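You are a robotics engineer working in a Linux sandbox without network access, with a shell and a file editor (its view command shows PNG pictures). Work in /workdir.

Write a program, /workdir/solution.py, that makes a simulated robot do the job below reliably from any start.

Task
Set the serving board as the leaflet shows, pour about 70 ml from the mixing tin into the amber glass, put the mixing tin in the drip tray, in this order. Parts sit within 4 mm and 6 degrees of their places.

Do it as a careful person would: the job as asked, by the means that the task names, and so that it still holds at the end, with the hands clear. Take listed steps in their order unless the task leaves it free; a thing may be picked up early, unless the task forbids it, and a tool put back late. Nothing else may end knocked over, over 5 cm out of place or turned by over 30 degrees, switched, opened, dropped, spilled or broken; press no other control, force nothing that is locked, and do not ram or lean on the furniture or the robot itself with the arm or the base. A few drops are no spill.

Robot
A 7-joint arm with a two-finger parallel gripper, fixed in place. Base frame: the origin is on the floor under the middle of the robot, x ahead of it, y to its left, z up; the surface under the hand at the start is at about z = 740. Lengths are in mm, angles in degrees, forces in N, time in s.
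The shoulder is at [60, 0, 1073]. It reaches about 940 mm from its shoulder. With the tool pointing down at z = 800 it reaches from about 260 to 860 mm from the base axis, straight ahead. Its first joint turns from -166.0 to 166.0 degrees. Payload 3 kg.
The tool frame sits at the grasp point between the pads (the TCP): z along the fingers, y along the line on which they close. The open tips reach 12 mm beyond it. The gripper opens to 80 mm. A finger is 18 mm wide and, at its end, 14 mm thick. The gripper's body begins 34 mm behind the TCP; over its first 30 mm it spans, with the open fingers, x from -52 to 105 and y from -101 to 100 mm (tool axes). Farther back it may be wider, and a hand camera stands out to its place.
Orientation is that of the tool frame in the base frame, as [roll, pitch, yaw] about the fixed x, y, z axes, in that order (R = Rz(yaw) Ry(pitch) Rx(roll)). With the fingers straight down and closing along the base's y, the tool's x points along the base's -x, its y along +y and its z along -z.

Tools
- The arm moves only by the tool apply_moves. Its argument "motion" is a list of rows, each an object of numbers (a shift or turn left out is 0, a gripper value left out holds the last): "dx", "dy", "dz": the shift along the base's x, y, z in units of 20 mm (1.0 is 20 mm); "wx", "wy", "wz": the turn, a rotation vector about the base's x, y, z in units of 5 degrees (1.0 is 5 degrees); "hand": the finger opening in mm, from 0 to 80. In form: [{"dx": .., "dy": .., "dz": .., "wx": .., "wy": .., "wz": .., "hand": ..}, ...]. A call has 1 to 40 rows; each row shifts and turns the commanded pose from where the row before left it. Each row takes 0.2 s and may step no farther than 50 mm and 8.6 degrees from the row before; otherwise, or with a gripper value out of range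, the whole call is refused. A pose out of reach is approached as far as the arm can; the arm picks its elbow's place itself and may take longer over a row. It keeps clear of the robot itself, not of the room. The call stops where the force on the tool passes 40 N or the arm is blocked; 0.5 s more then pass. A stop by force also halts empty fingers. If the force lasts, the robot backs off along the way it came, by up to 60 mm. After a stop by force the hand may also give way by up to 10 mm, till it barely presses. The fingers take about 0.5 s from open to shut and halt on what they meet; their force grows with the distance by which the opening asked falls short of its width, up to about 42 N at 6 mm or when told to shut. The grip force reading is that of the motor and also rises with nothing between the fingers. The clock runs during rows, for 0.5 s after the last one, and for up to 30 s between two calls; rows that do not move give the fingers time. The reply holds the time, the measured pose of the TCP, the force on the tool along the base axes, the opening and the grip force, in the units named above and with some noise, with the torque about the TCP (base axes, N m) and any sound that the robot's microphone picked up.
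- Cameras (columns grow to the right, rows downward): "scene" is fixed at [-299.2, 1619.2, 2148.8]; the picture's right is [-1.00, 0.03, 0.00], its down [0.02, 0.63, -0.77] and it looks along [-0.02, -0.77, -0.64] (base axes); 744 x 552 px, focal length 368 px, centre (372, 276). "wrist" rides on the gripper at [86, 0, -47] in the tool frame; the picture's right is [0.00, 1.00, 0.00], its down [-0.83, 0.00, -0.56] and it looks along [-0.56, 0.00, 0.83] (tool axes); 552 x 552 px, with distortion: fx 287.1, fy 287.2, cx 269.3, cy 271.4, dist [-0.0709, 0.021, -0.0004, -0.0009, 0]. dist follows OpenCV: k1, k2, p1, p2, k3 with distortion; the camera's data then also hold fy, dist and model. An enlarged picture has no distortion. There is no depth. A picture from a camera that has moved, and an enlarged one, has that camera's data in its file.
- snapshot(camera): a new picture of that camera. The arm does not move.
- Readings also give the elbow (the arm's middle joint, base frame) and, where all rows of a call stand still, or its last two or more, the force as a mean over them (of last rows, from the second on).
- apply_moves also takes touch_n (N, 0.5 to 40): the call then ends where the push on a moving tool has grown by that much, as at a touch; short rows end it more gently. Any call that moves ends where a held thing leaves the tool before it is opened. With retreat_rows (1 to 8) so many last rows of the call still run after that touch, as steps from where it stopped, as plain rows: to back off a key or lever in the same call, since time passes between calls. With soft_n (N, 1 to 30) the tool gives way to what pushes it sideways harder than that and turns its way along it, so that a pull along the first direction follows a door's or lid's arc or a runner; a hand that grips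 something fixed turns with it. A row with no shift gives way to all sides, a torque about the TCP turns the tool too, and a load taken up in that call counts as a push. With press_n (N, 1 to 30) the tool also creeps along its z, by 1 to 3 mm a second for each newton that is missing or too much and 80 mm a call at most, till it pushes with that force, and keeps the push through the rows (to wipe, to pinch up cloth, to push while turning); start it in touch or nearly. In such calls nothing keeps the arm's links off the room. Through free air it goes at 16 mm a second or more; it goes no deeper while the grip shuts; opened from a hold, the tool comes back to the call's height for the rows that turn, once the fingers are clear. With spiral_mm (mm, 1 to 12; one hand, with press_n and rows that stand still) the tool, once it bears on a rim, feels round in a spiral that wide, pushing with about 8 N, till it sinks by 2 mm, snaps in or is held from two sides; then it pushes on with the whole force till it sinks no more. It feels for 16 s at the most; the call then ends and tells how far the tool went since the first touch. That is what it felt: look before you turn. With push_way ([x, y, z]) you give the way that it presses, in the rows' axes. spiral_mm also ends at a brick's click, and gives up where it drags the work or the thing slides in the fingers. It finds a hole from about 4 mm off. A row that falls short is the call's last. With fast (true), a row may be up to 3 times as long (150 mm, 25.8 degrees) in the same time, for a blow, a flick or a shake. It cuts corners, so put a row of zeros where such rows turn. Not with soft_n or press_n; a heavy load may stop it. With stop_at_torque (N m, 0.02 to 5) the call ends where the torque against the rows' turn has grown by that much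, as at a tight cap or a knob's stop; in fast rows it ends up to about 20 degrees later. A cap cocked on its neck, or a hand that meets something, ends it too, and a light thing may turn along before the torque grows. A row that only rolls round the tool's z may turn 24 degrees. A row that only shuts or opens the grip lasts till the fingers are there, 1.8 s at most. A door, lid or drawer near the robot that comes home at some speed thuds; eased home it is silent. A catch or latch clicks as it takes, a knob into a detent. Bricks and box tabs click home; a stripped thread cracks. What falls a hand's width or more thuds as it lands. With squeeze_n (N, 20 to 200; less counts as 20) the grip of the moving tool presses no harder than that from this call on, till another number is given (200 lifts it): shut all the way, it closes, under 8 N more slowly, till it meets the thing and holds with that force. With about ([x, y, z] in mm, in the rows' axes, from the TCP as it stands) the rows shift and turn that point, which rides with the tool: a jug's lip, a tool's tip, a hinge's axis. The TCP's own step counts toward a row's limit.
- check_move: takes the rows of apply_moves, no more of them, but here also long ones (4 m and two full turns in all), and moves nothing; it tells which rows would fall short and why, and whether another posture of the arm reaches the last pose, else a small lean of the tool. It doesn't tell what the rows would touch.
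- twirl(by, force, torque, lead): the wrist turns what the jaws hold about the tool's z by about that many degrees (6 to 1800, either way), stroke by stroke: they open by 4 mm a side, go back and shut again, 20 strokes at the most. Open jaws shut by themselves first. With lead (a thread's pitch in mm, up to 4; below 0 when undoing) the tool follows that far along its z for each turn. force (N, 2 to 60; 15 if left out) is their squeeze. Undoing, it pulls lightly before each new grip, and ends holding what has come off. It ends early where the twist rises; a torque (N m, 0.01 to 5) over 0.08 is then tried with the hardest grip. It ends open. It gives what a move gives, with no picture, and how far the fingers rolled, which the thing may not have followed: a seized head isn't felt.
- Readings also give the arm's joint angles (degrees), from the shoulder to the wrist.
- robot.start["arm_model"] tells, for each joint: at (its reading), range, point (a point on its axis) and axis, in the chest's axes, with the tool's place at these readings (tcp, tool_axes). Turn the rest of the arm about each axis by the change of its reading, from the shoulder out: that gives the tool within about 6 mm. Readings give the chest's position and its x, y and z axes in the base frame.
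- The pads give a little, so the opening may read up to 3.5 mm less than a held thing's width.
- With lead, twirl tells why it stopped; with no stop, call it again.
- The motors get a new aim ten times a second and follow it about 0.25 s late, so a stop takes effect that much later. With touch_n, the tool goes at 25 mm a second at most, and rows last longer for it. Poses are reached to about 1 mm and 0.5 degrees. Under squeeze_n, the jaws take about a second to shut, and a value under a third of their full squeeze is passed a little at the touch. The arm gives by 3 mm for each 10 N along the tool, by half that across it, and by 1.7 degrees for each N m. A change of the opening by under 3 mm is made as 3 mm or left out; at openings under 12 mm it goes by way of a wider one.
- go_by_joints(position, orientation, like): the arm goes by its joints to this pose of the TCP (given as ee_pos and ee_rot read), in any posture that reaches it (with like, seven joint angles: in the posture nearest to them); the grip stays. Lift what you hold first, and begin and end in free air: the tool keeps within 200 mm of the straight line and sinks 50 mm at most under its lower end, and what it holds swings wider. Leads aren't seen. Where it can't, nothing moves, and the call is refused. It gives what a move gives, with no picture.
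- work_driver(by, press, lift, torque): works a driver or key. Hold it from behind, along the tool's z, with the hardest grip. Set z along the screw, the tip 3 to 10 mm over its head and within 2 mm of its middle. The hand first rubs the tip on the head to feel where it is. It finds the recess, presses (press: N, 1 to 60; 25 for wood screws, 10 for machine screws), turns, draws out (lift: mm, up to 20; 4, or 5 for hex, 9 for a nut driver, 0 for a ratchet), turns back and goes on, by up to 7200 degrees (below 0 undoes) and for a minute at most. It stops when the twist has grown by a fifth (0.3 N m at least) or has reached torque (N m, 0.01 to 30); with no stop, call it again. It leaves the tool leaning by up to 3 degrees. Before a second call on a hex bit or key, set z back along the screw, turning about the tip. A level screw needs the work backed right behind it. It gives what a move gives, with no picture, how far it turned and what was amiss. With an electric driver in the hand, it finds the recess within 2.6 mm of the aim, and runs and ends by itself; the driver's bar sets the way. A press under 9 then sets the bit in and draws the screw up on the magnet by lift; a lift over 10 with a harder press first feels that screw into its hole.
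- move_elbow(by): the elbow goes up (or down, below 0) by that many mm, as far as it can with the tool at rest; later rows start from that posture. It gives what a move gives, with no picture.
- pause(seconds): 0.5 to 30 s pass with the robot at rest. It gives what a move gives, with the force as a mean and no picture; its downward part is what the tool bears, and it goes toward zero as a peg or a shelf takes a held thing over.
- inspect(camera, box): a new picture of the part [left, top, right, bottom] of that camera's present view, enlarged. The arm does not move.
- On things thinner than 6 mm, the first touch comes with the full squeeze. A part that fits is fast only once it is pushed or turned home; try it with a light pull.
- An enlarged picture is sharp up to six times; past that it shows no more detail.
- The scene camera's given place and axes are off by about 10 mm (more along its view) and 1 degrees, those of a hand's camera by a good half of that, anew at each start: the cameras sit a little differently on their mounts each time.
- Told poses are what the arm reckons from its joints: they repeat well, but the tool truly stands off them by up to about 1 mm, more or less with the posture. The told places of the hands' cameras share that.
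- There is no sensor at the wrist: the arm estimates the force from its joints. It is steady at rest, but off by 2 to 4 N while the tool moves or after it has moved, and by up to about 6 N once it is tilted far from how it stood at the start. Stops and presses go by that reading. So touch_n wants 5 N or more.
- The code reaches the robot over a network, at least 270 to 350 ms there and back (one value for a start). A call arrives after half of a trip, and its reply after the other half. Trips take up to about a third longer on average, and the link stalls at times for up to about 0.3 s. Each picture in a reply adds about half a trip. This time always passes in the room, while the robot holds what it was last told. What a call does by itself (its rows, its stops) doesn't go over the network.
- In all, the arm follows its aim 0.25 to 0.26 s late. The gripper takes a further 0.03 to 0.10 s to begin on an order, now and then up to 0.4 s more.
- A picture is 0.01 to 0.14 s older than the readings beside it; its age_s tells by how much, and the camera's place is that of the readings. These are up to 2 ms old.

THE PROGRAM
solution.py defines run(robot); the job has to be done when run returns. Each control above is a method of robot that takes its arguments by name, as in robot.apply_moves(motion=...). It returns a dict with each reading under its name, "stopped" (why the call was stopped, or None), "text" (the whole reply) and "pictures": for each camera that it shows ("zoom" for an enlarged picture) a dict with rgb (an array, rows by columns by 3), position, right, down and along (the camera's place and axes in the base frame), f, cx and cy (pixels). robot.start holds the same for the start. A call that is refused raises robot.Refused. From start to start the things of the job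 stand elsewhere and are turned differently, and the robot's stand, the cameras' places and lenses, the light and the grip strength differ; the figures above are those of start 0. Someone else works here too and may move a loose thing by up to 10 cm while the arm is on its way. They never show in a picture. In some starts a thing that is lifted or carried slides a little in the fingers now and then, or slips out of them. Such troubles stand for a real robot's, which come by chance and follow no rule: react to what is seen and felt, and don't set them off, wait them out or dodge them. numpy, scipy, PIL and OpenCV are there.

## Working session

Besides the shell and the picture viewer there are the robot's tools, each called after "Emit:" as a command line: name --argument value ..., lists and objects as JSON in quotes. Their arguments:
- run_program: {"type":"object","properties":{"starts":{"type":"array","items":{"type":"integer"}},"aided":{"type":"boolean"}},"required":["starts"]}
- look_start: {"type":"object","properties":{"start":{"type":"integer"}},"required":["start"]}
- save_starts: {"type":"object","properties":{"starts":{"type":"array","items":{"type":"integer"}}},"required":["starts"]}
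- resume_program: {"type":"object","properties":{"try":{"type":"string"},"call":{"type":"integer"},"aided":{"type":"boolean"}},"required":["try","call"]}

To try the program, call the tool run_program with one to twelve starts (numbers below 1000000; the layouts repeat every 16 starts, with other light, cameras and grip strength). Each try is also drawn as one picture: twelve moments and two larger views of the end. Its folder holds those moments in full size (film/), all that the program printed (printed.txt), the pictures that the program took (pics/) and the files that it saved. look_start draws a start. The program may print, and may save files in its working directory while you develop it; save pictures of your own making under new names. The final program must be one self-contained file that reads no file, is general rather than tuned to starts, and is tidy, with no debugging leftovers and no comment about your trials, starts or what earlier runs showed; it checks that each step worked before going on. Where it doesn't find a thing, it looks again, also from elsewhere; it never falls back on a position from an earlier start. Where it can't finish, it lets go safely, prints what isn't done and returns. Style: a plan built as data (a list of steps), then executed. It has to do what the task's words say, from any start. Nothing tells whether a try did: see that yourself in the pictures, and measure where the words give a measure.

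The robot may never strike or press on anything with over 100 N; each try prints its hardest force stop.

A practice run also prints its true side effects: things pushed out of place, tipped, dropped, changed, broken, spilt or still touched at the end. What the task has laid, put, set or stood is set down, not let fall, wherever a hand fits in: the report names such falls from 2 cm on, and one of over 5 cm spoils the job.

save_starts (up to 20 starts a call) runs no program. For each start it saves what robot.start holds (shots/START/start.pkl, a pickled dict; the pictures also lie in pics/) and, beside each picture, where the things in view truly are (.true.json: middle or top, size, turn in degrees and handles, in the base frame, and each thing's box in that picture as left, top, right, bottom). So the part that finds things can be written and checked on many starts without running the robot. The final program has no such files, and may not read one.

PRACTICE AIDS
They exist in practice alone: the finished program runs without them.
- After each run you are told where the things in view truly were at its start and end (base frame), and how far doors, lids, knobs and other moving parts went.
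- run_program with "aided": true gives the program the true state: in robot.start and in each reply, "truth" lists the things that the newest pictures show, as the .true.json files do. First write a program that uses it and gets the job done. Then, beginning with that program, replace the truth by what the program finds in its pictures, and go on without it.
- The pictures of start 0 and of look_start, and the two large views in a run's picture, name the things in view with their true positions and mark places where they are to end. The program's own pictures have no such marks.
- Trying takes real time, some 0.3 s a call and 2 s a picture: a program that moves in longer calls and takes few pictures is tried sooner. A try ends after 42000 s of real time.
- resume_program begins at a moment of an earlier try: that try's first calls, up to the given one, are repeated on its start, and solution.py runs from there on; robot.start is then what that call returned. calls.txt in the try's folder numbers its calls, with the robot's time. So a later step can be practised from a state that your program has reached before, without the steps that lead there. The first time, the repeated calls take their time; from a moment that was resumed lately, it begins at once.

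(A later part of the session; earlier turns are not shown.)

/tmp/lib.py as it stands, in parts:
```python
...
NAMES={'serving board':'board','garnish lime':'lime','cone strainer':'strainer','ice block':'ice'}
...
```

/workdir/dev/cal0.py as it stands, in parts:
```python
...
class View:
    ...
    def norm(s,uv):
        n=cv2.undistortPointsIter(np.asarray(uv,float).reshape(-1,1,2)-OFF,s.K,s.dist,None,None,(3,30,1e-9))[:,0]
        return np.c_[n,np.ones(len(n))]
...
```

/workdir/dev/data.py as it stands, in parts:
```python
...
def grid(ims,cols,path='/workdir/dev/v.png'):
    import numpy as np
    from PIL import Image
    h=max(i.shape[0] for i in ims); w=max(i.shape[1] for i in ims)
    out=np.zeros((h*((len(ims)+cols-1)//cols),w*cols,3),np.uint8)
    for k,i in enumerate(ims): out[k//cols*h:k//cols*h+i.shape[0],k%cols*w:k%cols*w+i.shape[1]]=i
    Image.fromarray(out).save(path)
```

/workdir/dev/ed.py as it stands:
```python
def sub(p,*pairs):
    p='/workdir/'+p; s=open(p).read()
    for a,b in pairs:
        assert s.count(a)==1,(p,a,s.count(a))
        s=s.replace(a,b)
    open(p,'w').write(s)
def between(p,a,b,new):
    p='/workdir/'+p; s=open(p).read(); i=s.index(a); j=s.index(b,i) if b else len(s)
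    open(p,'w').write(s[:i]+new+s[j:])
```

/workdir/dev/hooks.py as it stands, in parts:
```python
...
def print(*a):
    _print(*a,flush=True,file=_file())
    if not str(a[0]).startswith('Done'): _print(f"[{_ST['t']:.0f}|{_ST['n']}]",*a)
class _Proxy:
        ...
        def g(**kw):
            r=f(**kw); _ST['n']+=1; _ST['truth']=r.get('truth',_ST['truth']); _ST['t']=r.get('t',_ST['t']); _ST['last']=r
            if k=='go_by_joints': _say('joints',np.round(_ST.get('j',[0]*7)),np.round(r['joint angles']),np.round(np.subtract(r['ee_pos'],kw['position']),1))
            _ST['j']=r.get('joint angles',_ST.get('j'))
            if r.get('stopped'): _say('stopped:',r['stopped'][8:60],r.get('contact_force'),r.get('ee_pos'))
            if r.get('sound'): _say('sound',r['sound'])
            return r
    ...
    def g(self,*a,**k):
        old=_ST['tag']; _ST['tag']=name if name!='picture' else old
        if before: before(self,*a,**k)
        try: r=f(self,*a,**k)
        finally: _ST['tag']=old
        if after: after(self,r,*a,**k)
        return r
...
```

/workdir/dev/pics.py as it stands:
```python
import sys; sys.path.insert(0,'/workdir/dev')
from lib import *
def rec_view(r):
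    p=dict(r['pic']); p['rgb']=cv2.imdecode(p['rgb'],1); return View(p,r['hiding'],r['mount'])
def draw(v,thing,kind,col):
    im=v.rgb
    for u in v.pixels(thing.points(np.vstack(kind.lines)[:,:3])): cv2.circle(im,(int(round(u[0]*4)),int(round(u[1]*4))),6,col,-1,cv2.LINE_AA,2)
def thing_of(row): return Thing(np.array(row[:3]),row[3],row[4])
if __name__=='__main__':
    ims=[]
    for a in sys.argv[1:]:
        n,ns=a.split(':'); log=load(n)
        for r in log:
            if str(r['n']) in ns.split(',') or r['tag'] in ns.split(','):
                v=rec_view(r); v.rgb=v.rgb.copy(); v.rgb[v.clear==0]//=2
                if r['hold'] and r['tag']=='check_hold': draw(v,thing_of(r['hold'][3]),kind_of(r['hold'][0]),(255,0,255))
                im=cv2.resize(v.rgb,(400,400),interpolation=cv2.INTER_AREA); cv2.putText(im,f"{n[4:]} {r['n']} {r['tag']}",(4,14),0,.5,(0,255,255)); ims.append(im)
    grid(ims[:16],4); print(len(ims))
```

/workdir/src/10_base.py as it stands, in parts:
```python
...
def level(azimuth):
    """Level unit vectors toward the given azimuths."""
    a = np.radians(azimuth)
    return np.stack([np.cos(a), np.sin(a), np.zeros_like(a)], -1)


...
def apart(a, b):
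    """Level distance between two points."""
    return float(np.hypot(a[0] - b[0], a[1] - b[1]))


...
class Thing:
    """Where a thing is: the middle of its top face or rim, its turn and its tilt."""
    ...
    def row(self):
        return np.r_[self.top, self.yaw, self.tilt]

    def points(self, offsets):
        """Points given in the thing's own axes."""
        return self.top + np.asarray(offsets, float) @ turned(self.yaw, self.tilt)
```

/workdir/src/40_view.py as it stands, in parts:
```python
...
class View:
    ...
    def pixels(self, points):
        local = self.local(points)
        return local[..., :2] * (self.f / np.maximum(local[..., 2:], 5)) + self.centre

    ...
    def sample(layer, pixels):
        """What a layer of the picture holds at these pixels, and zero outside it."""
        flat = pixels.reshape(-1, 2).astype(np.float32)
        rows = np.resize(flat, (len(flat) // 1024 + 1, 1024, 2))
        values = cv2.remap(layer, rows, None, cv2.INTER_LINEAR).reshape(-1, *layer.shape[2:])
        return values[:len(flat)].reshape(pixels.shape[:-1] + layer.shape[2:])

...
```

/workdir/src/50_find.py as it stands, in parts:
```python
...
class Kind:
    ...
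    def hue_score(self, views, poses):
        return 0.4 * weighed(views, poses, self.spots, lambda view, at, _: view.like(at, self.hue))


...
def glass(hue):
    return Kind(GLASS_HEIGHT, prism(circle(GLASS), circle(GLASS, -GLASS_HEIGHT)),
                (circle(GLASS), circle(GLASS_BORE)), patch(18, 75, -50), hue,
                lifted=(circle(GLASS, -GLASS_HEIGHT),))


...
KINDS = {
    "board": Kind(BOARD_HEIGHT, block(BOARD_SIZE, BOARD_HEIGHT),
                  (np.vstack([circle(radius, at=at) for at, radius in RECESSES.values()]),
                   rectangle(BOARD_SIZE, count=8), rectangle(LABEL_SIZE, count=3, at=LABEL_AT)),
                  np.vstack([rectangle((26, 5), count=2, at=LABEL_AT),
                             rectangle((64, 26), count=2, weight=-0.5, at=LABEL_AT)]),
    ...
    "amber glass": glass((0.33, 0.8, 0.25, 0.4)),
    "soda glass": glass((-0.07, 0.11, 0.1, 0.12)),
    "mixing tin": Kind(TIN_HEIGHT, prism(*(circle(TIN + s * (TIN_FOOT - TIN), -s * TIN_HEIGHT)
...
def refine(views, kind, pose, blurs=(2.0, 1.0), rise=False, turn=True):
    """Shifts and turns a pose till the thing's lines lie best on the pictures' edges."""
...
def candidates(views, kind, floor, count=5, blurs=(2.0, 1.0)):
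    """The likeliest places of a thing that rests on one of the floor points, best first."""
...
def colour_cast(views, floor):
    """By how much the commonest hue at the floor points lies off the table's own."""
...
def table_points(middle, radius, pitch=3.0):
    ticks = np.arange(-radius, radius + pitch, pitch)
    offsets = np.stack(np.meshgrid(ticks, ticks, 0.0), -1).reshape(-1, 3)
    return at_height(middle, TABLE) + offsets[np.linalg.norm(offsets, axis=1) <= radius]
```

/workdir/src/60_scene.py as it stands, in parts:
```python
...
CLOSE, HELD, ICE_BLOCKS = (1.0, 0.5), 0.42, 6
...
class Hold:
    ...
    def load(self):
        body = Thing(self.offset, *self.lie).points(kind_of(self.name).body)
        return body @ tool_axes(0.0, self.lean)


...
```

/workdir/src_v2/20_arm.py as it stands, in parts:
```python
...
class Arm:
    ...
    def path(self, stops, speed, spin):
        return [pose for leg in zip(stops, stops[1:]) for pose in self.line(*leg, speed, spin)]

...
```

```bash
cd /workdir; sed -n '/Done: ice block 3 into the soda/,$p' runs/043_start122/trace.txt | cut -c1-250
```

```text
Done: ice block 3 into the soda glass.
   [485|284] block down 1.13 -0.8,6.2/-5 true 2,-2/0 -2,-3/1 0,6/-4
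   [485|284] take soda glass [ 0.   0.  12.3] lean 40 turn 89 lie (0.0, 0.0)
Trouble with a square stack of 3 in the soda glass: the soda glass seems to have been moved.
   [518|302] survey mount [ 3.  -0.1  6.4 -0.1  0.1  0.1] {'board': 0.99, 'driay': 0.98, 'iceay': 1.07, 'ambss': 0.0, 'mixin': 1.24, 'limme': 1.22, 'strer': 1.19, 'strst': 1.24, 'sodss': 0.76}
   [518|302] take soda glass [ 0.   0.  12.3] lean 40 turn -91 lie (0.0, 0.0)
   [535|306] examine soda glass 0.79 [342.3 405.9 892.    0.    0. ]  err [0.3 0.9 0. ] yaw -31 tilt 0
   [538|309] confirm soda glass 0.86 [342.7 405.6 892.    0.    0. ]  err [0.7 0.6 0. ] yaw -31 tilt 0
   [547|316] hold True [ 0.   0.  12.3] 39.9 op 56.9 32.9 top [343.  405.3 937. ]  err [-1.  -0.7  0. ] yaw 23 tilt 0
   [564|321] hold True [ 0.   0.  12.3] 39.9 op 56.9 33.0 top [ 343.5  405.1 1052.1]  err [0.5 1.1 0.1] yaw 24 tilt 0
   [572|324] stopped: in row 14: the force on the tool changed by as much  [-2.8, 0.4, -1.8] [341.3, 405.1, 879.9]
   [572|324] release [341.3 405.1 892.2]  err [-0.7  1.1  0.2] yaw 24 tilt 0 j [ 59.  16. -14.]
   [577|328] confirm board 1.04 [396.6 463.8 764.   54.    0. ]  err [-0.4  0.8  0. ] yaw 0 tilt 0
   [577|329] confirm soda glass 1.02 [341.7 404.4 891.6 144.1   0. ]  err [-0.3  0.4 -0.4] yaw 24 tilt 0
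   [577|329] confirm soda glass 1.02 [341.7 404.4 892.  144.1   0. ]  err [-0.3  0.4  0. ] yaw 24 tilt 0
   [582|332] block down 1.16 -0.3,-6.4/-3 true -2,2/0 2,3/1 -0,-6/-4
   [582|332] take soda glass [ 0.   0.  12.3] lean 40 turn -91 lie (0.0, 0.0)
Trouble with a square stack of 3 in the soda glass: the soda glass seems to have been moved.
   [614|343] joints [ 72. -12. -21. 118.  -4.  77.  -1.] [ 48. -11.   1. 119.  -0.  77.  -5.] [-0.2 -0.  -0.1]
   [628|352] survey mount [ 3.  -0.1  6.4 -0.1  0.1  0.1] {'board': 1.0, 'driay': 1.02, 'iceay': 1.01, 'ambss': 0.0, 'strst': 1.3, 'strer': 1.2, 'limme': 1.19, 'mixin': 1.19, 'sodss': 0.72}
   [628|352] take soda glass [ 0.   0.  15.6] lean 30 turn 179 lie (0.0, 0.0)
   [650|356] examine soda glass 0.85 [341.3 404.3 892.    0.    0. ]  err [-0.7  0.3  0. ] yaw -30 tilt 0
   [654|360] confirm soda glass 0.87 [341.3 404.4 892.    0.    0. ]  err [-0.7  0.4  0. ] yaw -30 tilt 0
   [663|367] hold True [ 0.   0.  15.6] 29.8 op 57.8 32.5 top [340.9 404.2 936.9]  err [-0.1  0.2 -0.1] yaw 24 tilt 0
   [668|371] hold False [ 0.   0.  15.6] 29.8 op 57.8 32.8 top [ 341.9  405.3 1052.2]  err [-0.1  0.3  0.2] yaw 24 tilt 0
   [677|375] stopped: in row 14: the force on the tool changed by as much  [-0.8, -0.1, -3.3] [341.7, 405.0, 876.5]
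   [677|375] release [341.7 405.  892.1]  err [-0.3  0.   0.1] yaw 24 tilt 0 j [49. 24.  7.]
   [683|379] confirm board 0.99 [396.7 463.8 764.   54.1   0. ]  err [-0.3  0.8  0. ] yaw 0 tilt 0
   [683|380] confirm soda glass 1.01 [ 342.3  405.1  891.2 -126.1    0. ]  err [ 0.3  0.1 -0.8] yaw 24 tilt 0
   [683|380] confirm soda glass 1.01 [ 342.3  405.1  892.  -126.1    0. ]  err [0.3 0.1 0. ] yaw 24 tilt 0
   [688|383] block down 1.16 -1.0,-6.3/-3 true -3,2/-0 1,2/1 -1,-7/-4
   [688|383] take soda glass [ 0.   0.  12.3] lean 40 turn 89 lie (0.0, 0.0)
   [696|388] examine soda glass 0.85 [342.1 405.6 892.    0.    0. ]  err [0.1 0.6 0. ] yaw -30 tilt 0
   [698|391] confirm soda glass 0.85 [341.7 405.8 892.    0.    0. ]  err [-0.3  0.8  0. ] yaw -30 tilt 0
   [708|398] hold True [ 0.   0.  12.3] 40.1 op 56.9 32.6 top [341.6 404.7 936.7]  err [-0.4  0.7 -0.3] yaw 24 tilt 0
   [711|399] rock 7 turn 90
   [743|405] hold True [ 0.   0.  12.3] 40.1 op 56.6 33.4 top [ 342.3  406.3 1062.2]  err [0.3 1.3 0.2] yaw 24 tilt 1
   [743|406] block held 8.5 true 8,-1/-5 8,-1/-4 9,-0/-2
   [743|406] jerk -40.5
   [748|409] block held 4.5 true 5,-0/-5 6,-1/-4 6,-1/-2
   [748|409] jerk -37.8
   [753|412] block held -0.2 true 1,-0/-5 1,-0/-4 1,-0/-2
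   [768|417] hold True [ 0.   0.  12.3] 40.1 op 56.6 32.5 top [ 342.6  404.5 1052. ]  err [-1.4  0.5  0. ] yaw 24 tilt 0
   [776|421] stopped: in row 14: the force on the tool changed by as much  [-0.1, -1.0, -4.4] [342.1, 404.8, 879.7]
   [776|421] release [342.1 404.8 892. ]  err [-0.9  0.8  0. ] yaw 24 tilt 0 j [57. 16.  9.]
   [782|425] confirm board 1.03 [396.6 464.  764.   53.8   0. ]  err [-0.4  1.   0. ] yaw -0 tilt 0
   [782|426] confirm soda glass 1.03 [343.2 405.6 891.  -36.2   0. ]  err [ 0.2  0.6 -1. ] yaw 24 tilt 0
   [782|426] confirm soda glass 1.02 [343.2 405.6 892.  -36.2   0. ]  err [0.2 0.6 0. ] yaw 24 tilt 0
   [787|429] block down 1.15 -1.7,-1.9/-1 true -2,-3/-6 -2,-3/-4 -1,-2/-3
   [787|429] take soda glass [ 0.   0.  18.6] lean 10 turn -2 lie (0.0, 0.0)
Trouble with a square stack of 3 in the soda glass: the soda glass seems to have been moved.
   [831|448] survey mount [ 3.  -0.1  6.4 -0.1  0.1  0.1] {'board': 0.98, 'driay': 1.0, 'iceay': 1.04, 'ambss': 0.0, 'limme': 1.23, 'strer': 1.19, 'mixin': 1.17, 'strst': 1.22, 'sodss': 0.72}
   [831|448] take soda glass [ 0.   0.  12.3] lean 40 turn 88 lie (0.0, 0.0)
   [857|453] examine soda glass 0.78 [343.  405.4 892.    0.    0. ]  err [-0.   0.4  0. ] yaw -30 tilt 0
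   [861|457] confirm soda glass 0.86 [343.2 405.4 892.    0.    0. ]  err [0.2 0.4 0. ] yaw -30 tilt 0
   [869|463] hold True [ 0.   0.  12.3] 40.3 op 56.9 33.1 top [342.  405.2 936.6]  err [ 0.   0.2 -0.4] yaw 23 tilt 0
   [886|468] hold True [ 0.   0.  12.3] 40.3 op 56.9 33.0 top [ 342.6  405.9 1051.9]  err [-0.4  0.9 -0.1] yaw 24 tilt 0
   [895|472] stopped: in row 14: the force on the tool changed by as much  [-1.4, 0.4, -3.1] [342.3, 405.2, 879.5]
   [895|472] release [342.3 405.2 891.8]  err [-0.7  1.2 -0.2] yaw 24 tilt 0 j [71. 16. -6.]
   [901|476] confirm board 1.02 [397.  464.  764.   53.8   0. ]  err [-0.  1.  0.] yaw -0 tilt 0
   [901|477] confirm soda glass 1.02 [342.7 404.6 891.4 -36.4   0. ]  err [-0.3  0.6 -0.6] yaw 24 tilt 0
   [901|477] confirm soda glass 1.02 [342.7 404.6 892.  -36.4   0. ]  err [-0.3  0.6  0. ] yaw 24 tilt 0
   [906|480] block down 1.10 0.6,1.7/-5 true 1,2/-5 1,2/-4 1,2/-2
   [906|480] take soda glass [ 0.   0.  18.6] lean 10 turn -1 lie (0.0, 0.0)
   [914|483] joints [  89.  -15.  -33.  138.  -12.   44. -170.] [  55.  -12.    0.  139.    0.   44. -179.] [ 0.2 -0.  -0.2]
Trouble with a square stack of 3 in the soda glass: the soda glass seems to have been moved.
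   [949|500] survey mount [ 3.  -0.1  6.4 -0.1  0.1  0.1] {'board': 1.0, 'driay': 1.0, 'iceay': 1.06, 'ambss': 0.0, 'limme': 1.26, 'strer': 1.2, 'mixin': 1.19, 'strst': 1.26, 'sodss': 0.75}
   [949|500] take soda glass [ 0.   0.  15.6] lean 30 turn 179 lie (0.0, 0.0)
   [972|504] examine soda glass 0.88 [342.4 404.3 892.    0.    0. ]  err [-0.6  0.3  0. ] yaw -30 tilt 0
   [974|506] confirm soda glass 0.83 [342.6 404.2 892.    0.    0. ]  err [-0.4  0.2  0. ] yaw -30 tilt 0
   [981|511] hold True [ 0.   0.  15.6] 29.8 op 57.8 32.4 top [342.6 404.5 937.5]  err [-0.4  0.5  0.5] yaw 24 tilt 0
   [986|515] hold False [ 0.   0.  15.6] 29.8 op 57.8 33.1 top [ 342.   404.9 1051.2]  err [-0.   0.9  0.2] yaw 24 tilt 0
   [992|517] stopped: in row 14: the force on the tool changed by as much  [0.3, -1.8, -4.0] [341.7, 404.5, 876.6]
   [992|517] release [341.7 404.5 892.2]  err [-0.3  0.5  0.2] yaw 24 tilt 0 j [55. 23.  0.]
   [998|521] confirm board 1.04 [396.7 464.1 764.   53.9   0. ]  err [-0.3  1.1  0. ] yaw -0 tilt 0
   [998|522] confirm soda glass 1.02 [ 342.2  404.8  891.2 -125.9    0. ]  err [ 0.2  0.8 -0.8] yaw 24 tilt 0
   [998|522] confirm soda glass 1.01 [ 342.2  404.8  892.  -125.9    0. ]  err [0.2 0.8 0. ] yaw 24 tilt 0
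   [1008|525] block down 1.02 0.2,1.4/-5 true 0,1/-5 0,1/-4 0,1/-2
Trouble with a square stack of 3 in the soda glass: the hand has no room for the soda glass.
   [1045|541] survey mount [ 3.  -0.1  6.4 -0.1  0.1  0.1] {'board': 0.99, 'driay': 1.01, 'iceay': 1.02, 'ambss': 0.0, 'limme': 1.21, 'strer': 1.2, 'strst': 1.25, 'mixin': 1.13, 'sodss': 0.7}
Trouble with a square stack of 3 in the soda glass: the hand has no room for the soda glass.
   [1079|549] joints [ 81. -17. -20. 124.  -5.  77.   9.] [ 58. -15.  -0. 123.   1.  77.   4.] [ 0.  -0.3  0.2]
   [1093|558] survey mount [ 3.  -0.1  6.4 -0.1  0.1  0.1] {'board': 0.96, 'driay': 0.99, 'iceay': 1.05, 'ambss': 0.0, 'mixin': 1.24, 'strer': 1.19, 'limme': 1.17, 'strst': 1.23, 'sodss': 0.71}
Trouble with a square stack of 3 in the soda glass: the hand has no room for the soda glass.
   [1129|568] joints [ 67.  26. -22.  73.   7. 102.  -8.] [ 50.  25.   1.  73.  -2. 102.  -3.] [ 0.2 -0.6  0.4]
   [1141|575] survey mount [ 3.  -0.1  6.4 -0.1  0.1  0.1] {'board': 1.0, 'driay': 1.02, 'iceay': 1.01, 'ambss': 0.0, 'limme': 1.24, 'strst': 1.29, 'mixin': 1.2, 'strer': 1.2, 'sodss': 0.75}
Trouble with a square stack of 3 in the soda glass: the hand has no room for the soda glass.
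Not done: a square stack of 3 in the soda glass; the lime in the small recess; the strainer on the amber glass; 70 ml in the amber glass; the mixing tin in the drip tray.
   [1171|581] joints [ 12. -17.  59. 135.  -5.  46.  69.] [ 70.  -8.   3. 134. -24.  49.  84.] [-0.1 -0.3  0. ]
   [1180|585] joints [ 91. -15. -53. 135.   9.  46. -72.] [ 37.  -8.   0. 134.  25.  50. -84.] [ 0.2 -0.4  0.1]
```

```bash
cd /workdir && sed -n '/Done: the strainer/,$p' runs/043_start125/trace.txt | cut -c1-250 | head -40; sed -n 370,404p runs/043_start125/calls.txt | tr '\n' ';'
```

```text
Done: the strainer on the amber glass.
   [634|346] take mixing tin [ 4.  0. 55.] lean 70 turn -45 lie (0.0, 0.0)
   [648|350] joints [ 36.  -3.  22. 138. -96.  54. -48.] [ 52.  -3.   6. 138. -97.  55. -48.] [-0.   0.1 -0.1]
   [651|353] examine mixing tin 1.35 [474.4 400.1 865.    0.    0. ]  err [-0.6  0.1 -0.5] yaw 5 tilt 0
   [654|357] confirm mixing tin 1.35 [474.2 400.  865.    0.    0. ]  err [-0.8  0.  -0.5] yaw 5 tilt 0
   [667|363] hold True [ 4.  0. 55.] 70.0 op 52.3 25.3 top [474.1 400.1 909.7]  err [-0.9  0.1 -0.8] yaw 4 tilt 0
   [669|365] hold True [ 4.  0. 55.] 70.0 op 52.3 25.3 top [474.3 400.1 909.2]  err [-0.7  0.1 -1.3] yaw 4 tilt 0
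   [669|366] volume 104.7
   [669|366] tip turn -30 -1 68.0 82.6
   [683|370] hold True [ 4.  0. 55.] 70.0 op 52.3 25.0 top [361.  531.4 946.9]  err [-0.8 -0.6 -0.5] yaw -6 tilt 62
   [697|374] hold True [ 4.  0. 55.] 70.0 op 52.1 25.2 top [ 365.2  516.8 1036.9]  err [-0.8 -0.2 -1.6] yaw 4 tilt 0
   [697|375] volume 34.5
Poured 70 ml.
Done: 70 ml in the amber glass.
   [713|378] stopped: in row 17: the force on the tool changed by as much  [0.9, -0.5, 0.9] [477.6, 391.6, 809.1]
   [713|378] release [481.4 391.5 864.1]  err [ 0.4 -0.5 -1.4] yaw 8 tilt 1 j [54. 33.  2.]
   [718|380] take mixing tin [ 0.   0.  18.6] lean 10 turn -180 lie (0.0, 0.0)
   [729|385] examine mixing tin 1.44 [480.2 390.9 865.    0.    0. ]  err [-0.8 -0.1 -0.5] yaw 10 tilt 0
   [732|389] confirm mixing tin 1.41 [480.2 390.4 865.    0.    0. ]  err [-0.8 -0.6 -0.5] yaw 10 tilt 0
   [743|396] hold True [ 0.   0.  18.6] 10.0 op 54.5 24.6 top [480.1 391.9 909.9]  err [-0.9 -0.1 -0.6] yaw -37 tilt 0
   [746|397] stopped: in row 9: the held thing left the tool; the commande [0.3, 0.0, 1.3] [480.2, 391.7, 1036.0]
Trouble with the mixing tin in the drip tray: a move ended early (stopped in row 9: the held thing left the tool; the commanded pose is now the measured one).
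   [750|400] take mixing tin [ 0.   0.  18.6] lean 10 turn 137 lie (0.0, 0.0)
Trouble with the mixing tin in the drip tray: the mixing tin seems to have been moved.
   [782|418] survey mount [ 1.6  1.   5.1  0.2 -0.2  0. ] {'board': 0.83, 'driay': 1.24, 'iceay': 1.14, 'sodss': 0.0, 'ambss': 0.0, 'limme': 0.0, 'strer': 0.0, 'strst': 1.18}
Trouble with the mixing tin in the drip tray: the mixing tin has not been found.
   [821|432] survey mount [ 1.6  1.   5.1  0.2 -0.2  0. ] {'board': 0.84, 'driay': 1.25, 'iceay': 1.06, 'sodss': 0.0, 'ambss': 0.0, 'limme': 0.0, 'strer': 0.0, 'strst': 1.27}
Trouble with the mixing tin in the drip tray: the mixing tin has not been found.
   [861|446] survey mount [ 1.6  1.   5.1  0.2 -0.2  0. ] {'board': 0.82, 'driay': 1.24, 'iceay': 1.06, 'sodss': 0.0, 'ambss': 0.0, 'limme': 0.0, 'strer': 0.0, 'strst': 1.15}
Trouble with the mixing tin in the drip tray: the mixing tin has not been found.
   [889|454] joints [ 86. -12. -22. 118.  -4.  77.   2.] [ 63. -11.  -1. 118.  -0.  77.  -1.] [ 0.1 -0.1  0.3]
   [904|463] survey mount [ 1.6  1.   5.1  0.2 -0.2  0. ] {'board': 0.83, 'driay': 1.26, 'iceay': 1.17, 'sodss': 0.0, 'ambss': 0.0, 'limme': 0.0, 'strer': 0.0, 'strst': 1.24}
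Trouble with the mixing tin in the drip tray: the mixing tin has not been found.
   [944|477] survey mount [ 1.6  1.   5.1  0.2 -0.2  0. ] {'board': 0.8, 'driay': 1.25, 'iceay': 1.03, 'sodss': 0.0, 'ambss': 0.0, 'limme': 0.0, 'strer': 0.0, 'strst': 1.23}
Trouble with the mixing tin in the drip tray: the mixing tin has not been found.
   [966|481] joints [ 61.  19.  20.  85.   4.  74. 105.] [ 76.  18.   2.  85.  10.  74. 102.] [-0.   0.1 -0. ]
   [987|494] survey mount [ 1.6  1.   5.1  0.2 -0.2  0. ] {'board': 0.83, 'driay': 1.24, 'iceay': 1.15, 'sodss': 0.0, 'ambss': 0.0, 'limme': 0.0, 'strer': 0.0, 'strst': 1.2}
Trouble with the mixing tin in the drip tray: the mixing tin has not been found.
Not done: the mixing tin in the drip tray.
   [1011|500] joints [ 41.  -5.  37. 129. -20.  49.  80.] [ 77.  -4.   2. 129. -24.  50.  82.] [ 0.1 -0.2 -0.3]
370 683.6 s inspect;371 692.8 s apply_moves;372 695.3 s apply_moves;373 697.1 s pause;374 697.5 s inspect;375 698.2 s inspect;376 705.1 s apply_moves;377 708.8 s apply_moves;378 713.1 s apply_moves;379 714.4 s apply_moves;380 717.7 s apply_moves;381 719.1 s apply_moves;382 726.2 s apply_moves;383 726.5 s snapshot;384 728.7 s apply_moves;385 729.0 s inspect;386 730.4 s apply_moves;387 731.5 s apply_moves;388 732.5 s apply_moves;389 732.9 s inspect;390 736.3 s apply_moves;391 737.4 s apply_moves;392 738.4 s apply_moves;393 739.5 s apply_moves;394 741.2 s apply_moves;395 742.7 s apply_moves;396 743.0 s inspect;397 745.9 s apply_moves;398 747.4 s pause;399 748.8 s apply_moves;400 750.1 s apply_moves;401 751.5 s apply_moves;402 754.3 s apply_moves;403 754.7 s snapshot;404 756.2 s apply_moves;
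```

```bash
cd /workdir/dev && python - <<'E'
from pics import *
log=load('043_start125'); ims=[]
for r in log:
    if 395<r['n']<=418:
        t=[t for t in r['truth'] if t['name']=='mixing tin']
        if not t: continue
        t=t[0]; v=rec_view(r); u=v.pixels(np.array(t['centre'],float)); s=3 if 'dist' in r['pic'] else .6
        M=np.array([[s,0,170-s*u[0]],[0,s,170-s*u[1]]]); ims.append(cv2.warpAffine(v.rgb,M,(340,340),flags=cv2.INTER_CUBIC)); print(r['n'],r['tag'],t)
grid(ims[:8],4)
E
```

```text
396 check_hold {'name': 'mixing tin', 'centre': [481.0, 392.0, 848.0], 'size': [56.0, 56.0, 125.0], 'yaw': -10.0, 'tilt': 0, 'foot_top_z': [785.0, 910.0]}
403 check_neighbours {'name': 'mixing tin', 'centre': [522.0, 323.0, 782.0], 'size': [56.0, 56.0, 125.0], 'yaw': 23.0, 'tilt': 70, 'foot_top_z': [724.0, 839.0]}
406 survey {'name': 'mixing tin', 'centre': [522.0, 323.0, 782.0], 'size': [56.0, 56.0, 125.0], 'yaw': 23.0, 'tilt': 70, 'foot_top_z': [724.0, 839.0]}
408 survey {'name': 'mixing tin', 'centre': [522.0, 323.0, 782.0], 'size': [56.0, 56.0, 125.0], 'yaw': 23.0, 'tilt': 70, 'foot_top_z': [724.0, 839.0]}
410 survey {'name': 'mixing tin', 'centre': [522.0, 323.0, 782.0], 'size': [56.0, 56.0, 125.0], 'yaw': 23.0, 'tilt': 70, 'foot_top_z': [724.0, 839.0]}
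412 survey {'name': 'mixing tin', 'centre': [522.0, 323.0, 782.0], 'size': [56.0, 56.0, 125.0], 'yaw': 23.0, 'tilt': 70, 'foot_top_z': [724.0, 839.0]}
414 survey {'name': 'mixing tin', 'centre': [522.0, 323.0, 782.0], 'size': [56.0, 56.0, 125.0], 'yaw': 23.0, 'tilt': 70, 'foot_top_z': [724.0, 839.0]}
416 survey {'name': 'mixing tin', 'centre': [522.0, 323.0, 782.0], 'size': [56.0, 56.0, 125.0], 'yaw': 23.0, 'tilt': 70, 'foot_top_z': [724.0, 839.0]}
418 survey {'name': 'mixing tin', 'centre': [522.0, 323.0, 782.0], 'size': [56.0, 56.0, 125.0], 'yaw': 23.0, 'tilt': 70, 'foot_top_z': [724.0, 839.0]}
```

View /workdir/dev/v.png

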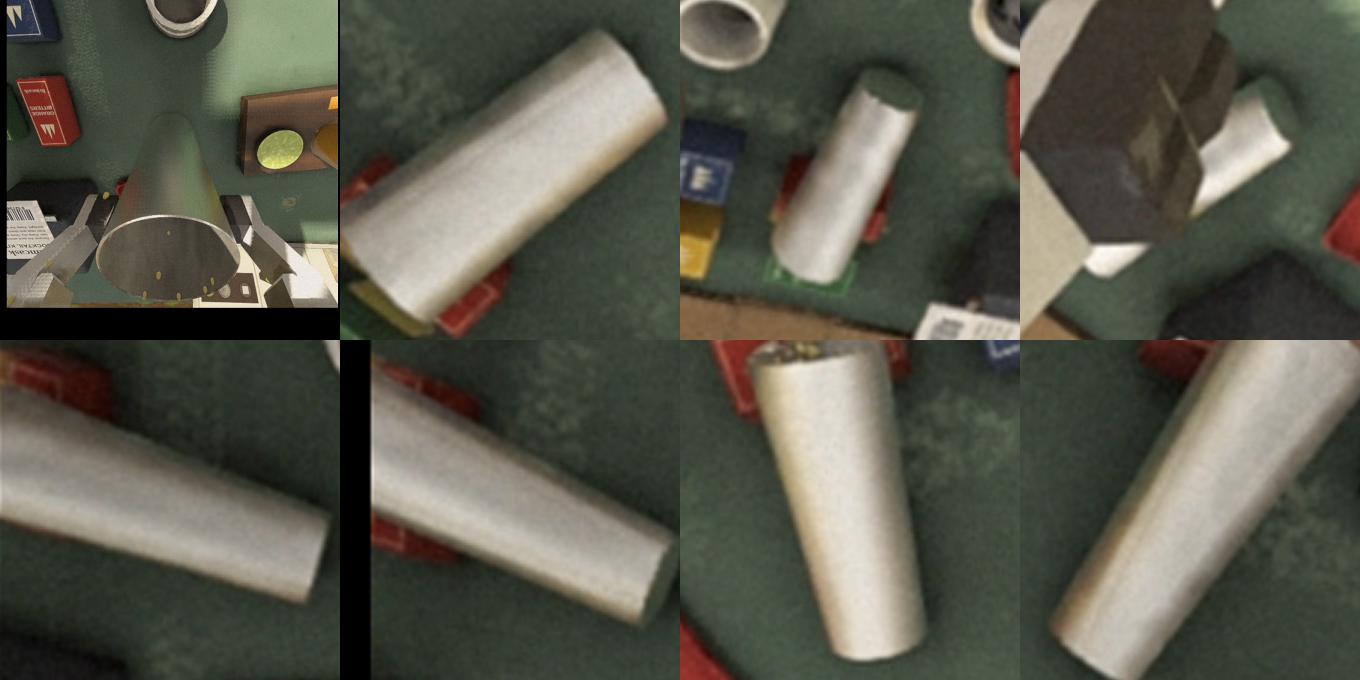

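```bash
cd /workdir/dev && cat > thr.py <<'E'
from pics import *
from replay import FakeRobot
RUNS=[d.split('/')[3] for d in sorted(glob.glob('/workdir/runs/0[34][039]_*/log.pkl')) if d.split('/')[3][:3] in('030','039','040','043')]
def one(n):
    out=[]; rng=np.random.default_rng(1); log=load(n); cast=None
    for r in log:
        if r['tag'] not in('check_neighbours','examine'): continue
        v=rec_view(r)
        if cast is None:
            V=[rec_view(x) for x in log if x['tag']=='survey' and 'dist' in x['pic']][:7]; cast=colour_cast(V,table_points(r['things']['board'],300.))
        v.cast=cast; T={NAMES.get(t['name'],t['name']):t for t in r['truth'] if 'centre' in t}
        for name in('soda glass','amber glass','mixing tin'):
            if name not in r['things'] or name not in T or T[name]['tilt']>3: continue
            k=KINDS[name]; th=thing_of(r['things'][name])
            if apart(th.top,T[name]['centre'])>4: continue
            onb=th.top[2]>885; pts=th.points(np.vstack(k.lines)[:,:3]); shown=v.sample(v.clear,v.pixels(pts)).mean()
            if r['tag']=='check_neighbours':
                if apart(th.top,r['reading']['ee_pos'])>260 or shown<.8: continue
                f=refine([v],k,th.row); g=refine([v],k,Thing(th.top+rng.uniform(25,100)*level(rng.uniform(0,360))).row)
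                out.append(('nb',name,onb,f.score,k.hue_score([v],f.row[None])[0],g.score,k.hue_score([v],g.row[None])[0],n,r['n']))
            elif np.linalg.norm(v.pixels(th.top)-np.array(v.rgb.shape[:2])/2)<110 and shown>.6:
                fl=table_points(th.top,26.,1.5); fl[:,2]=th.top[2]-k.height; f=candidates([v],k,fl,3,CLOSE)[0]
                fl2=fl+rng.uniform(45,70)*level(rng.uniform(0,360)); g=candidates([v],k,fl2,3,CLOSE)[0]
                out.append(('ex',name,onb,f.score,k.hue_score([v],f.row[None])[0],g.score,k.hue_score([v],g.row[None])[0],n,r['n']))
    return out
if __name__=='__main__':
    from multiprocessing import Pool
    cv2.setNumThreads(1); np.set_printoptions(precision=2)
    with Pool(2) as p: R=sum(p.map(one,RUNS,1),[])
    pickle.dump(R,open('cache/thr.pkl','wb'))
    for key in sorted({r[:3] for r in R}):
        a=np.array([r[3:7] for r in R if r[:3]==key]); q=[0,2,10,50]
        print(key,len(a),'true',np.percentile(a[:,0],q),'lines',np.percentile(a[:,0]-a[:,1],q),'| false',np.percentile(a[:,2],[50,90,98,100]),'lines',np.percentile(a[:,2]-a[:,3],[50,90,98,100]))
E
time python thr.py
```

```text
('ex', 'amber glass', np.False_) 36 true [1.   1.   1.02 1.17] lines [0.73 0.73 0.77 0.87] | false [0.29 0.45 0.6  0.73] lines [0.27 0.42 0.45 0.47]
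('ex', 'amber glass', np.True_) 41 true [0.92 0.96 0.99 1.08] lines [0.78 0.8  0.83 0.88] | false [0.33 0.49 0.51 0.53] lines [0.15 0.3  0.32 0.34]
('ex', 'mixing tin', np.False_) 55 true [1.12 1.12 1.18 1.28] lines [0.9  0.93 0.96 1.  ] | false [0.3  0.55 0.59 0.61] lines [0.22 0.38 0.52 0.52]
('ex', 'soda glass', np.False_) 46 true [0.92 0.95 1.07 1.21] lines [0.67 0.7  0.77 0.91] | false [0.49 0.55 0.66 0.76] lines [0.26 0.41 0.46 0.48]
('ex', 'soda glass', np.True_) 54 true [0.77 0.78 0.84 0.97] lines [0.71 0.75 0.82 0.92] | false [0.51 0.6  0.67 0.67] lines [0.27 0.37 0.41 0.45]
('nb', 'amber glass', np.False_) 45 true [0.95 0.97 1.   1.11] lines [0.7  0.71 0.75 0.86] | false [0.23 0.38 0.47 0.49] lines [0.18 0.24 0.31 0.42]
('nb', 'amber glass', np.True_) 444 true [0.73 0.85 0.94 1.04] lines [0.39 0.69 0.76 0.83] | false [0.2  0.47 0.7  0.86] lines [0.18 0.33 0.52 0.86]
('nb', 'mixing tin', np.False_) 356 true [0.98 1.02 1.1  1.25] lines [0.75 0.8  0.86 0.95] | false [0.21 0.52 0.73 1.06] lines [0.18 0.37 0.6  0.76]
('nb', 'soda glass', np.False_) 7 true [1.   1.01 1.02 1.07] lines [0.73 0.73 0.74 0.78] | false [0.46 0.5  0.5  0.5 ] lines [0.31 0.44 0.52 0.54]
('nb', 'soda glass', np.True_) 483 true [0.51 0.63 0.74 0.93] lines [0.51 0.63 0.71 0.86] | false [0.32 0.52 0.72 0.84] lines [0.17 0.34 0.57 0.93]
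real	1m25.073s
user	2m34.385s
sys	0m7.795s
```

```bash
cd /workdir && python - <<'E'
import sys; sys.path.insert(0,'dev')
from ed import *
sub('src/50_find.py',('glass((-0.07, 0.11, 0.1, 0.12))','glass((0.05, 0.12, 0.25, 0.14))'))
E
cd dev && python thr.py | grep soda
```

```text
('ex', 'soda glass', np.False_) 46 true [0.85 0.89 1.02 1.15] lines [0.67 0.7  0.77 0.91] | false [0.48 0.57 0.66 0.72] lines [0.26 0.41 0.46 0.48]
('ex', 'soda glass', np.True_) 54 true [0.93 0.99 1.03 1.18] lines [0.71 0.75 0.82 0.92] | false [0.51 0.59 0.67 0.68] lines [0.28 0.37 0.44 0.45]
('nb', 'soda glass', np.False_) 7 true [0.94 0.94 0.96 1.01] lines [0.73 0.73 0.74 0.78] | false [0.44 0.6  0.67 0.69] lines [0.31 0.44 0.52 0.54]
('nb', 'soda glass', np.True_) 483 true [0.73 0.87 0.96 1.11] lines [0.51 0.63 0.71 0.86] | false [0.35 0.53 0.7  0.96] lines [0.17 0.34 0.57 0.93]
```

```bash
cd /workdir && python - <<'E'
import glob,re,numpy as np,collections
S=collections.defaultdict(list)
for f in sorted(glob.glob('runs/0[34][039]_*/trace.txt')):
    after=False
    for l in open(f):
        if '] release' in l: after=True
        if '] take' in l: after=False
        m=re.search(r'\] (confirm|examine) ([a-z ]+?)(?: \d)? (\d\.\d\d) \[\s*([-\d.]+)\s+([-\d.]+)\s+([-\d.]+).*?(?:err \[(.*?)\])?(?: yaw.*)?$',l.strip())
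        if m:
            e=[float(x) for x in m[7].split()] if m[7] else [0,0,0]
            S[m[1],m[2],'put' if after and m[1]=='confirm' else ''].append((float(m[3]),np.hypot(*e[:2]),abs(e[2])))
np.set_printoptions(precision=2,suppress=True)
for k in sorted(S):
    a=np.array(S[k]); print(k,len(a),'score',np.percentile(a[:,0],[0,2,10,50]),'xy',np.percentile(a[:,1],[50,98,100]),'z',np.percentile(a[:,2],[98,100]))
E
cat runs/0{30,39,40,43}_*/trace.txt runs/042*/printed.txt | grep "^Trouble" | sed 's/^Trouble with [^:]*: //; s/[0-9]\+/N/g' | cut -c1-90 | sort | uniq -c | sort -rn
```

```text
('confirm', 'amber glass', '') 198 score [0.83 0.98 1.07 1.19] xy [0.73 1.92 2.33] z [0. 0.]
('confirm', 'amber glass', 'put') 146 score [1.01 1.05 1.11 1.21] xy [0.72 1.61 1.8 ] z [2.1 2.4]
('confirm', 'board', '') 120 score [0.59 0.64 0.73 0.99] xy [0.79 1.95 2.09] z [0. 0.]
('confirm', 'board', 'put') 183 score [0.72 0.88 0.94 1.05] xy [0.98 2.19 2.35] z [0. 0.]
('confirm', 'drip tray', '') 18 score [1.1  1.11 1.16 1.26] xy [0.77 1.64 1.75] z [0. 0.]
('confirm', 'drip tray', 'put') 21 score [1.16 1.16 1.2  1.29] xy [0.72 1.77 2.01] z [0. 0.]
('confirm', 'ice block', '') 198 score [0.61 0.77 0.93 1.26] xy [0.81 2.7  7.56] z [0.5 0.5]
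('confirm', 'lime', '') 23 score [1.2  1.2  1.21 1.37] xy [0.71 2.63 2.7 ] z [0.2 0.2]
('confirm', 'lime', 'put') 46 score [1.34 1.34 1.38 1.43] xy [0.75 1.66 1.66] z [1.63 1.9 ]
('confirm', 'mixing tin', '') 57 score [1.14 1.18 1.21 1.28] xy [0.8  1.64 1.87] z [0.5 0.5]
('confirm', 'mixing tin', 'put') 42 score [1.18 1.19 1.21 1.25] xy [0.79 1.67 1.71] z [4.63 5.2 ]
('confirm', 'soda glass', '') 196 score [0.82 0.84 0.94 1.08] xy [0.72 1.6  2.01] z [0. 0.]
('confirm', 'soda glass', 'put') 174 score [1.   1.01 1.06 1.15] xy [0.8  1.41 2.  ] z [1.5 2. ]
('confirm', 'strainer', '') 22 score [0.99 1.01 1.13 1.25] xy [0.69 2.18 2.56] z [0.5 0.5]
('confirm', 'strainer', 'put') 44 score [1.11 1.11 1.22 1.3 ] xy [0.78 1.41 1.43] z [2.24 2.5 ]
('examine', 'amber glass', '') 77 score [0.92 0.99 1.02 1.11] xy [0.72 1.47 1.51] z [0. 0.]
('examine', 'ice block', '') 200 score [0.77 0.83 1.11 1.33] xy [0.81 2.03 7.29] z [0.5 0.5]
('examine', 'lime', '') 25 score [1.25 1.26 1.29 1.39] xy [0.61 2.15 2.8 ] z [0.2 0.2]
('examine', 'mixing tin', '') 57 score [1.11 1.11 1.18 1.27] xy [0.78 1.8  1.84] z [0.5 0.5]
('examine', 'soda glass', '') 100 score [0.78 0.85 0.91 1.08] xy [0.71 1.39 1.4 ] z [0. 0.]
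('examine', 'strainer', '') 23 score [1.01 1.05 1.14 1.26] xy [  0.7  274.78 488.71] z [1.5 1.9]
      9 a move ended early (stopped in row N: the held thing left the tool; the commanded pose is 
      7 the board is not where it should be.
      6 the mixing tin has not been found.
      6 the ice block N is not where it was.
      5 the hand met something on its way to the mixing tin.
      5 the amber glass has not been found.
      4 the strainer is not where it was.
      4 the soda glass seems to have been moved.
      4 the ice block N has shifted.
      4 the hand has no room for the soda glass.
      3 the strainer has not been found.
      3 the lime is not where it should be.
      3 the level in the tin cannot be seen.
      2 the amber glass stands off its place.
      1 the strainer has shifted.
      1 the mixing tin seems to have been moved.
      1 the hand has no room to set the ice block N down.
      1 the hand has no room for the strainer.
      1 the amber glass seems to have been moved.
      1 the amber glass does not go down to its place.
```

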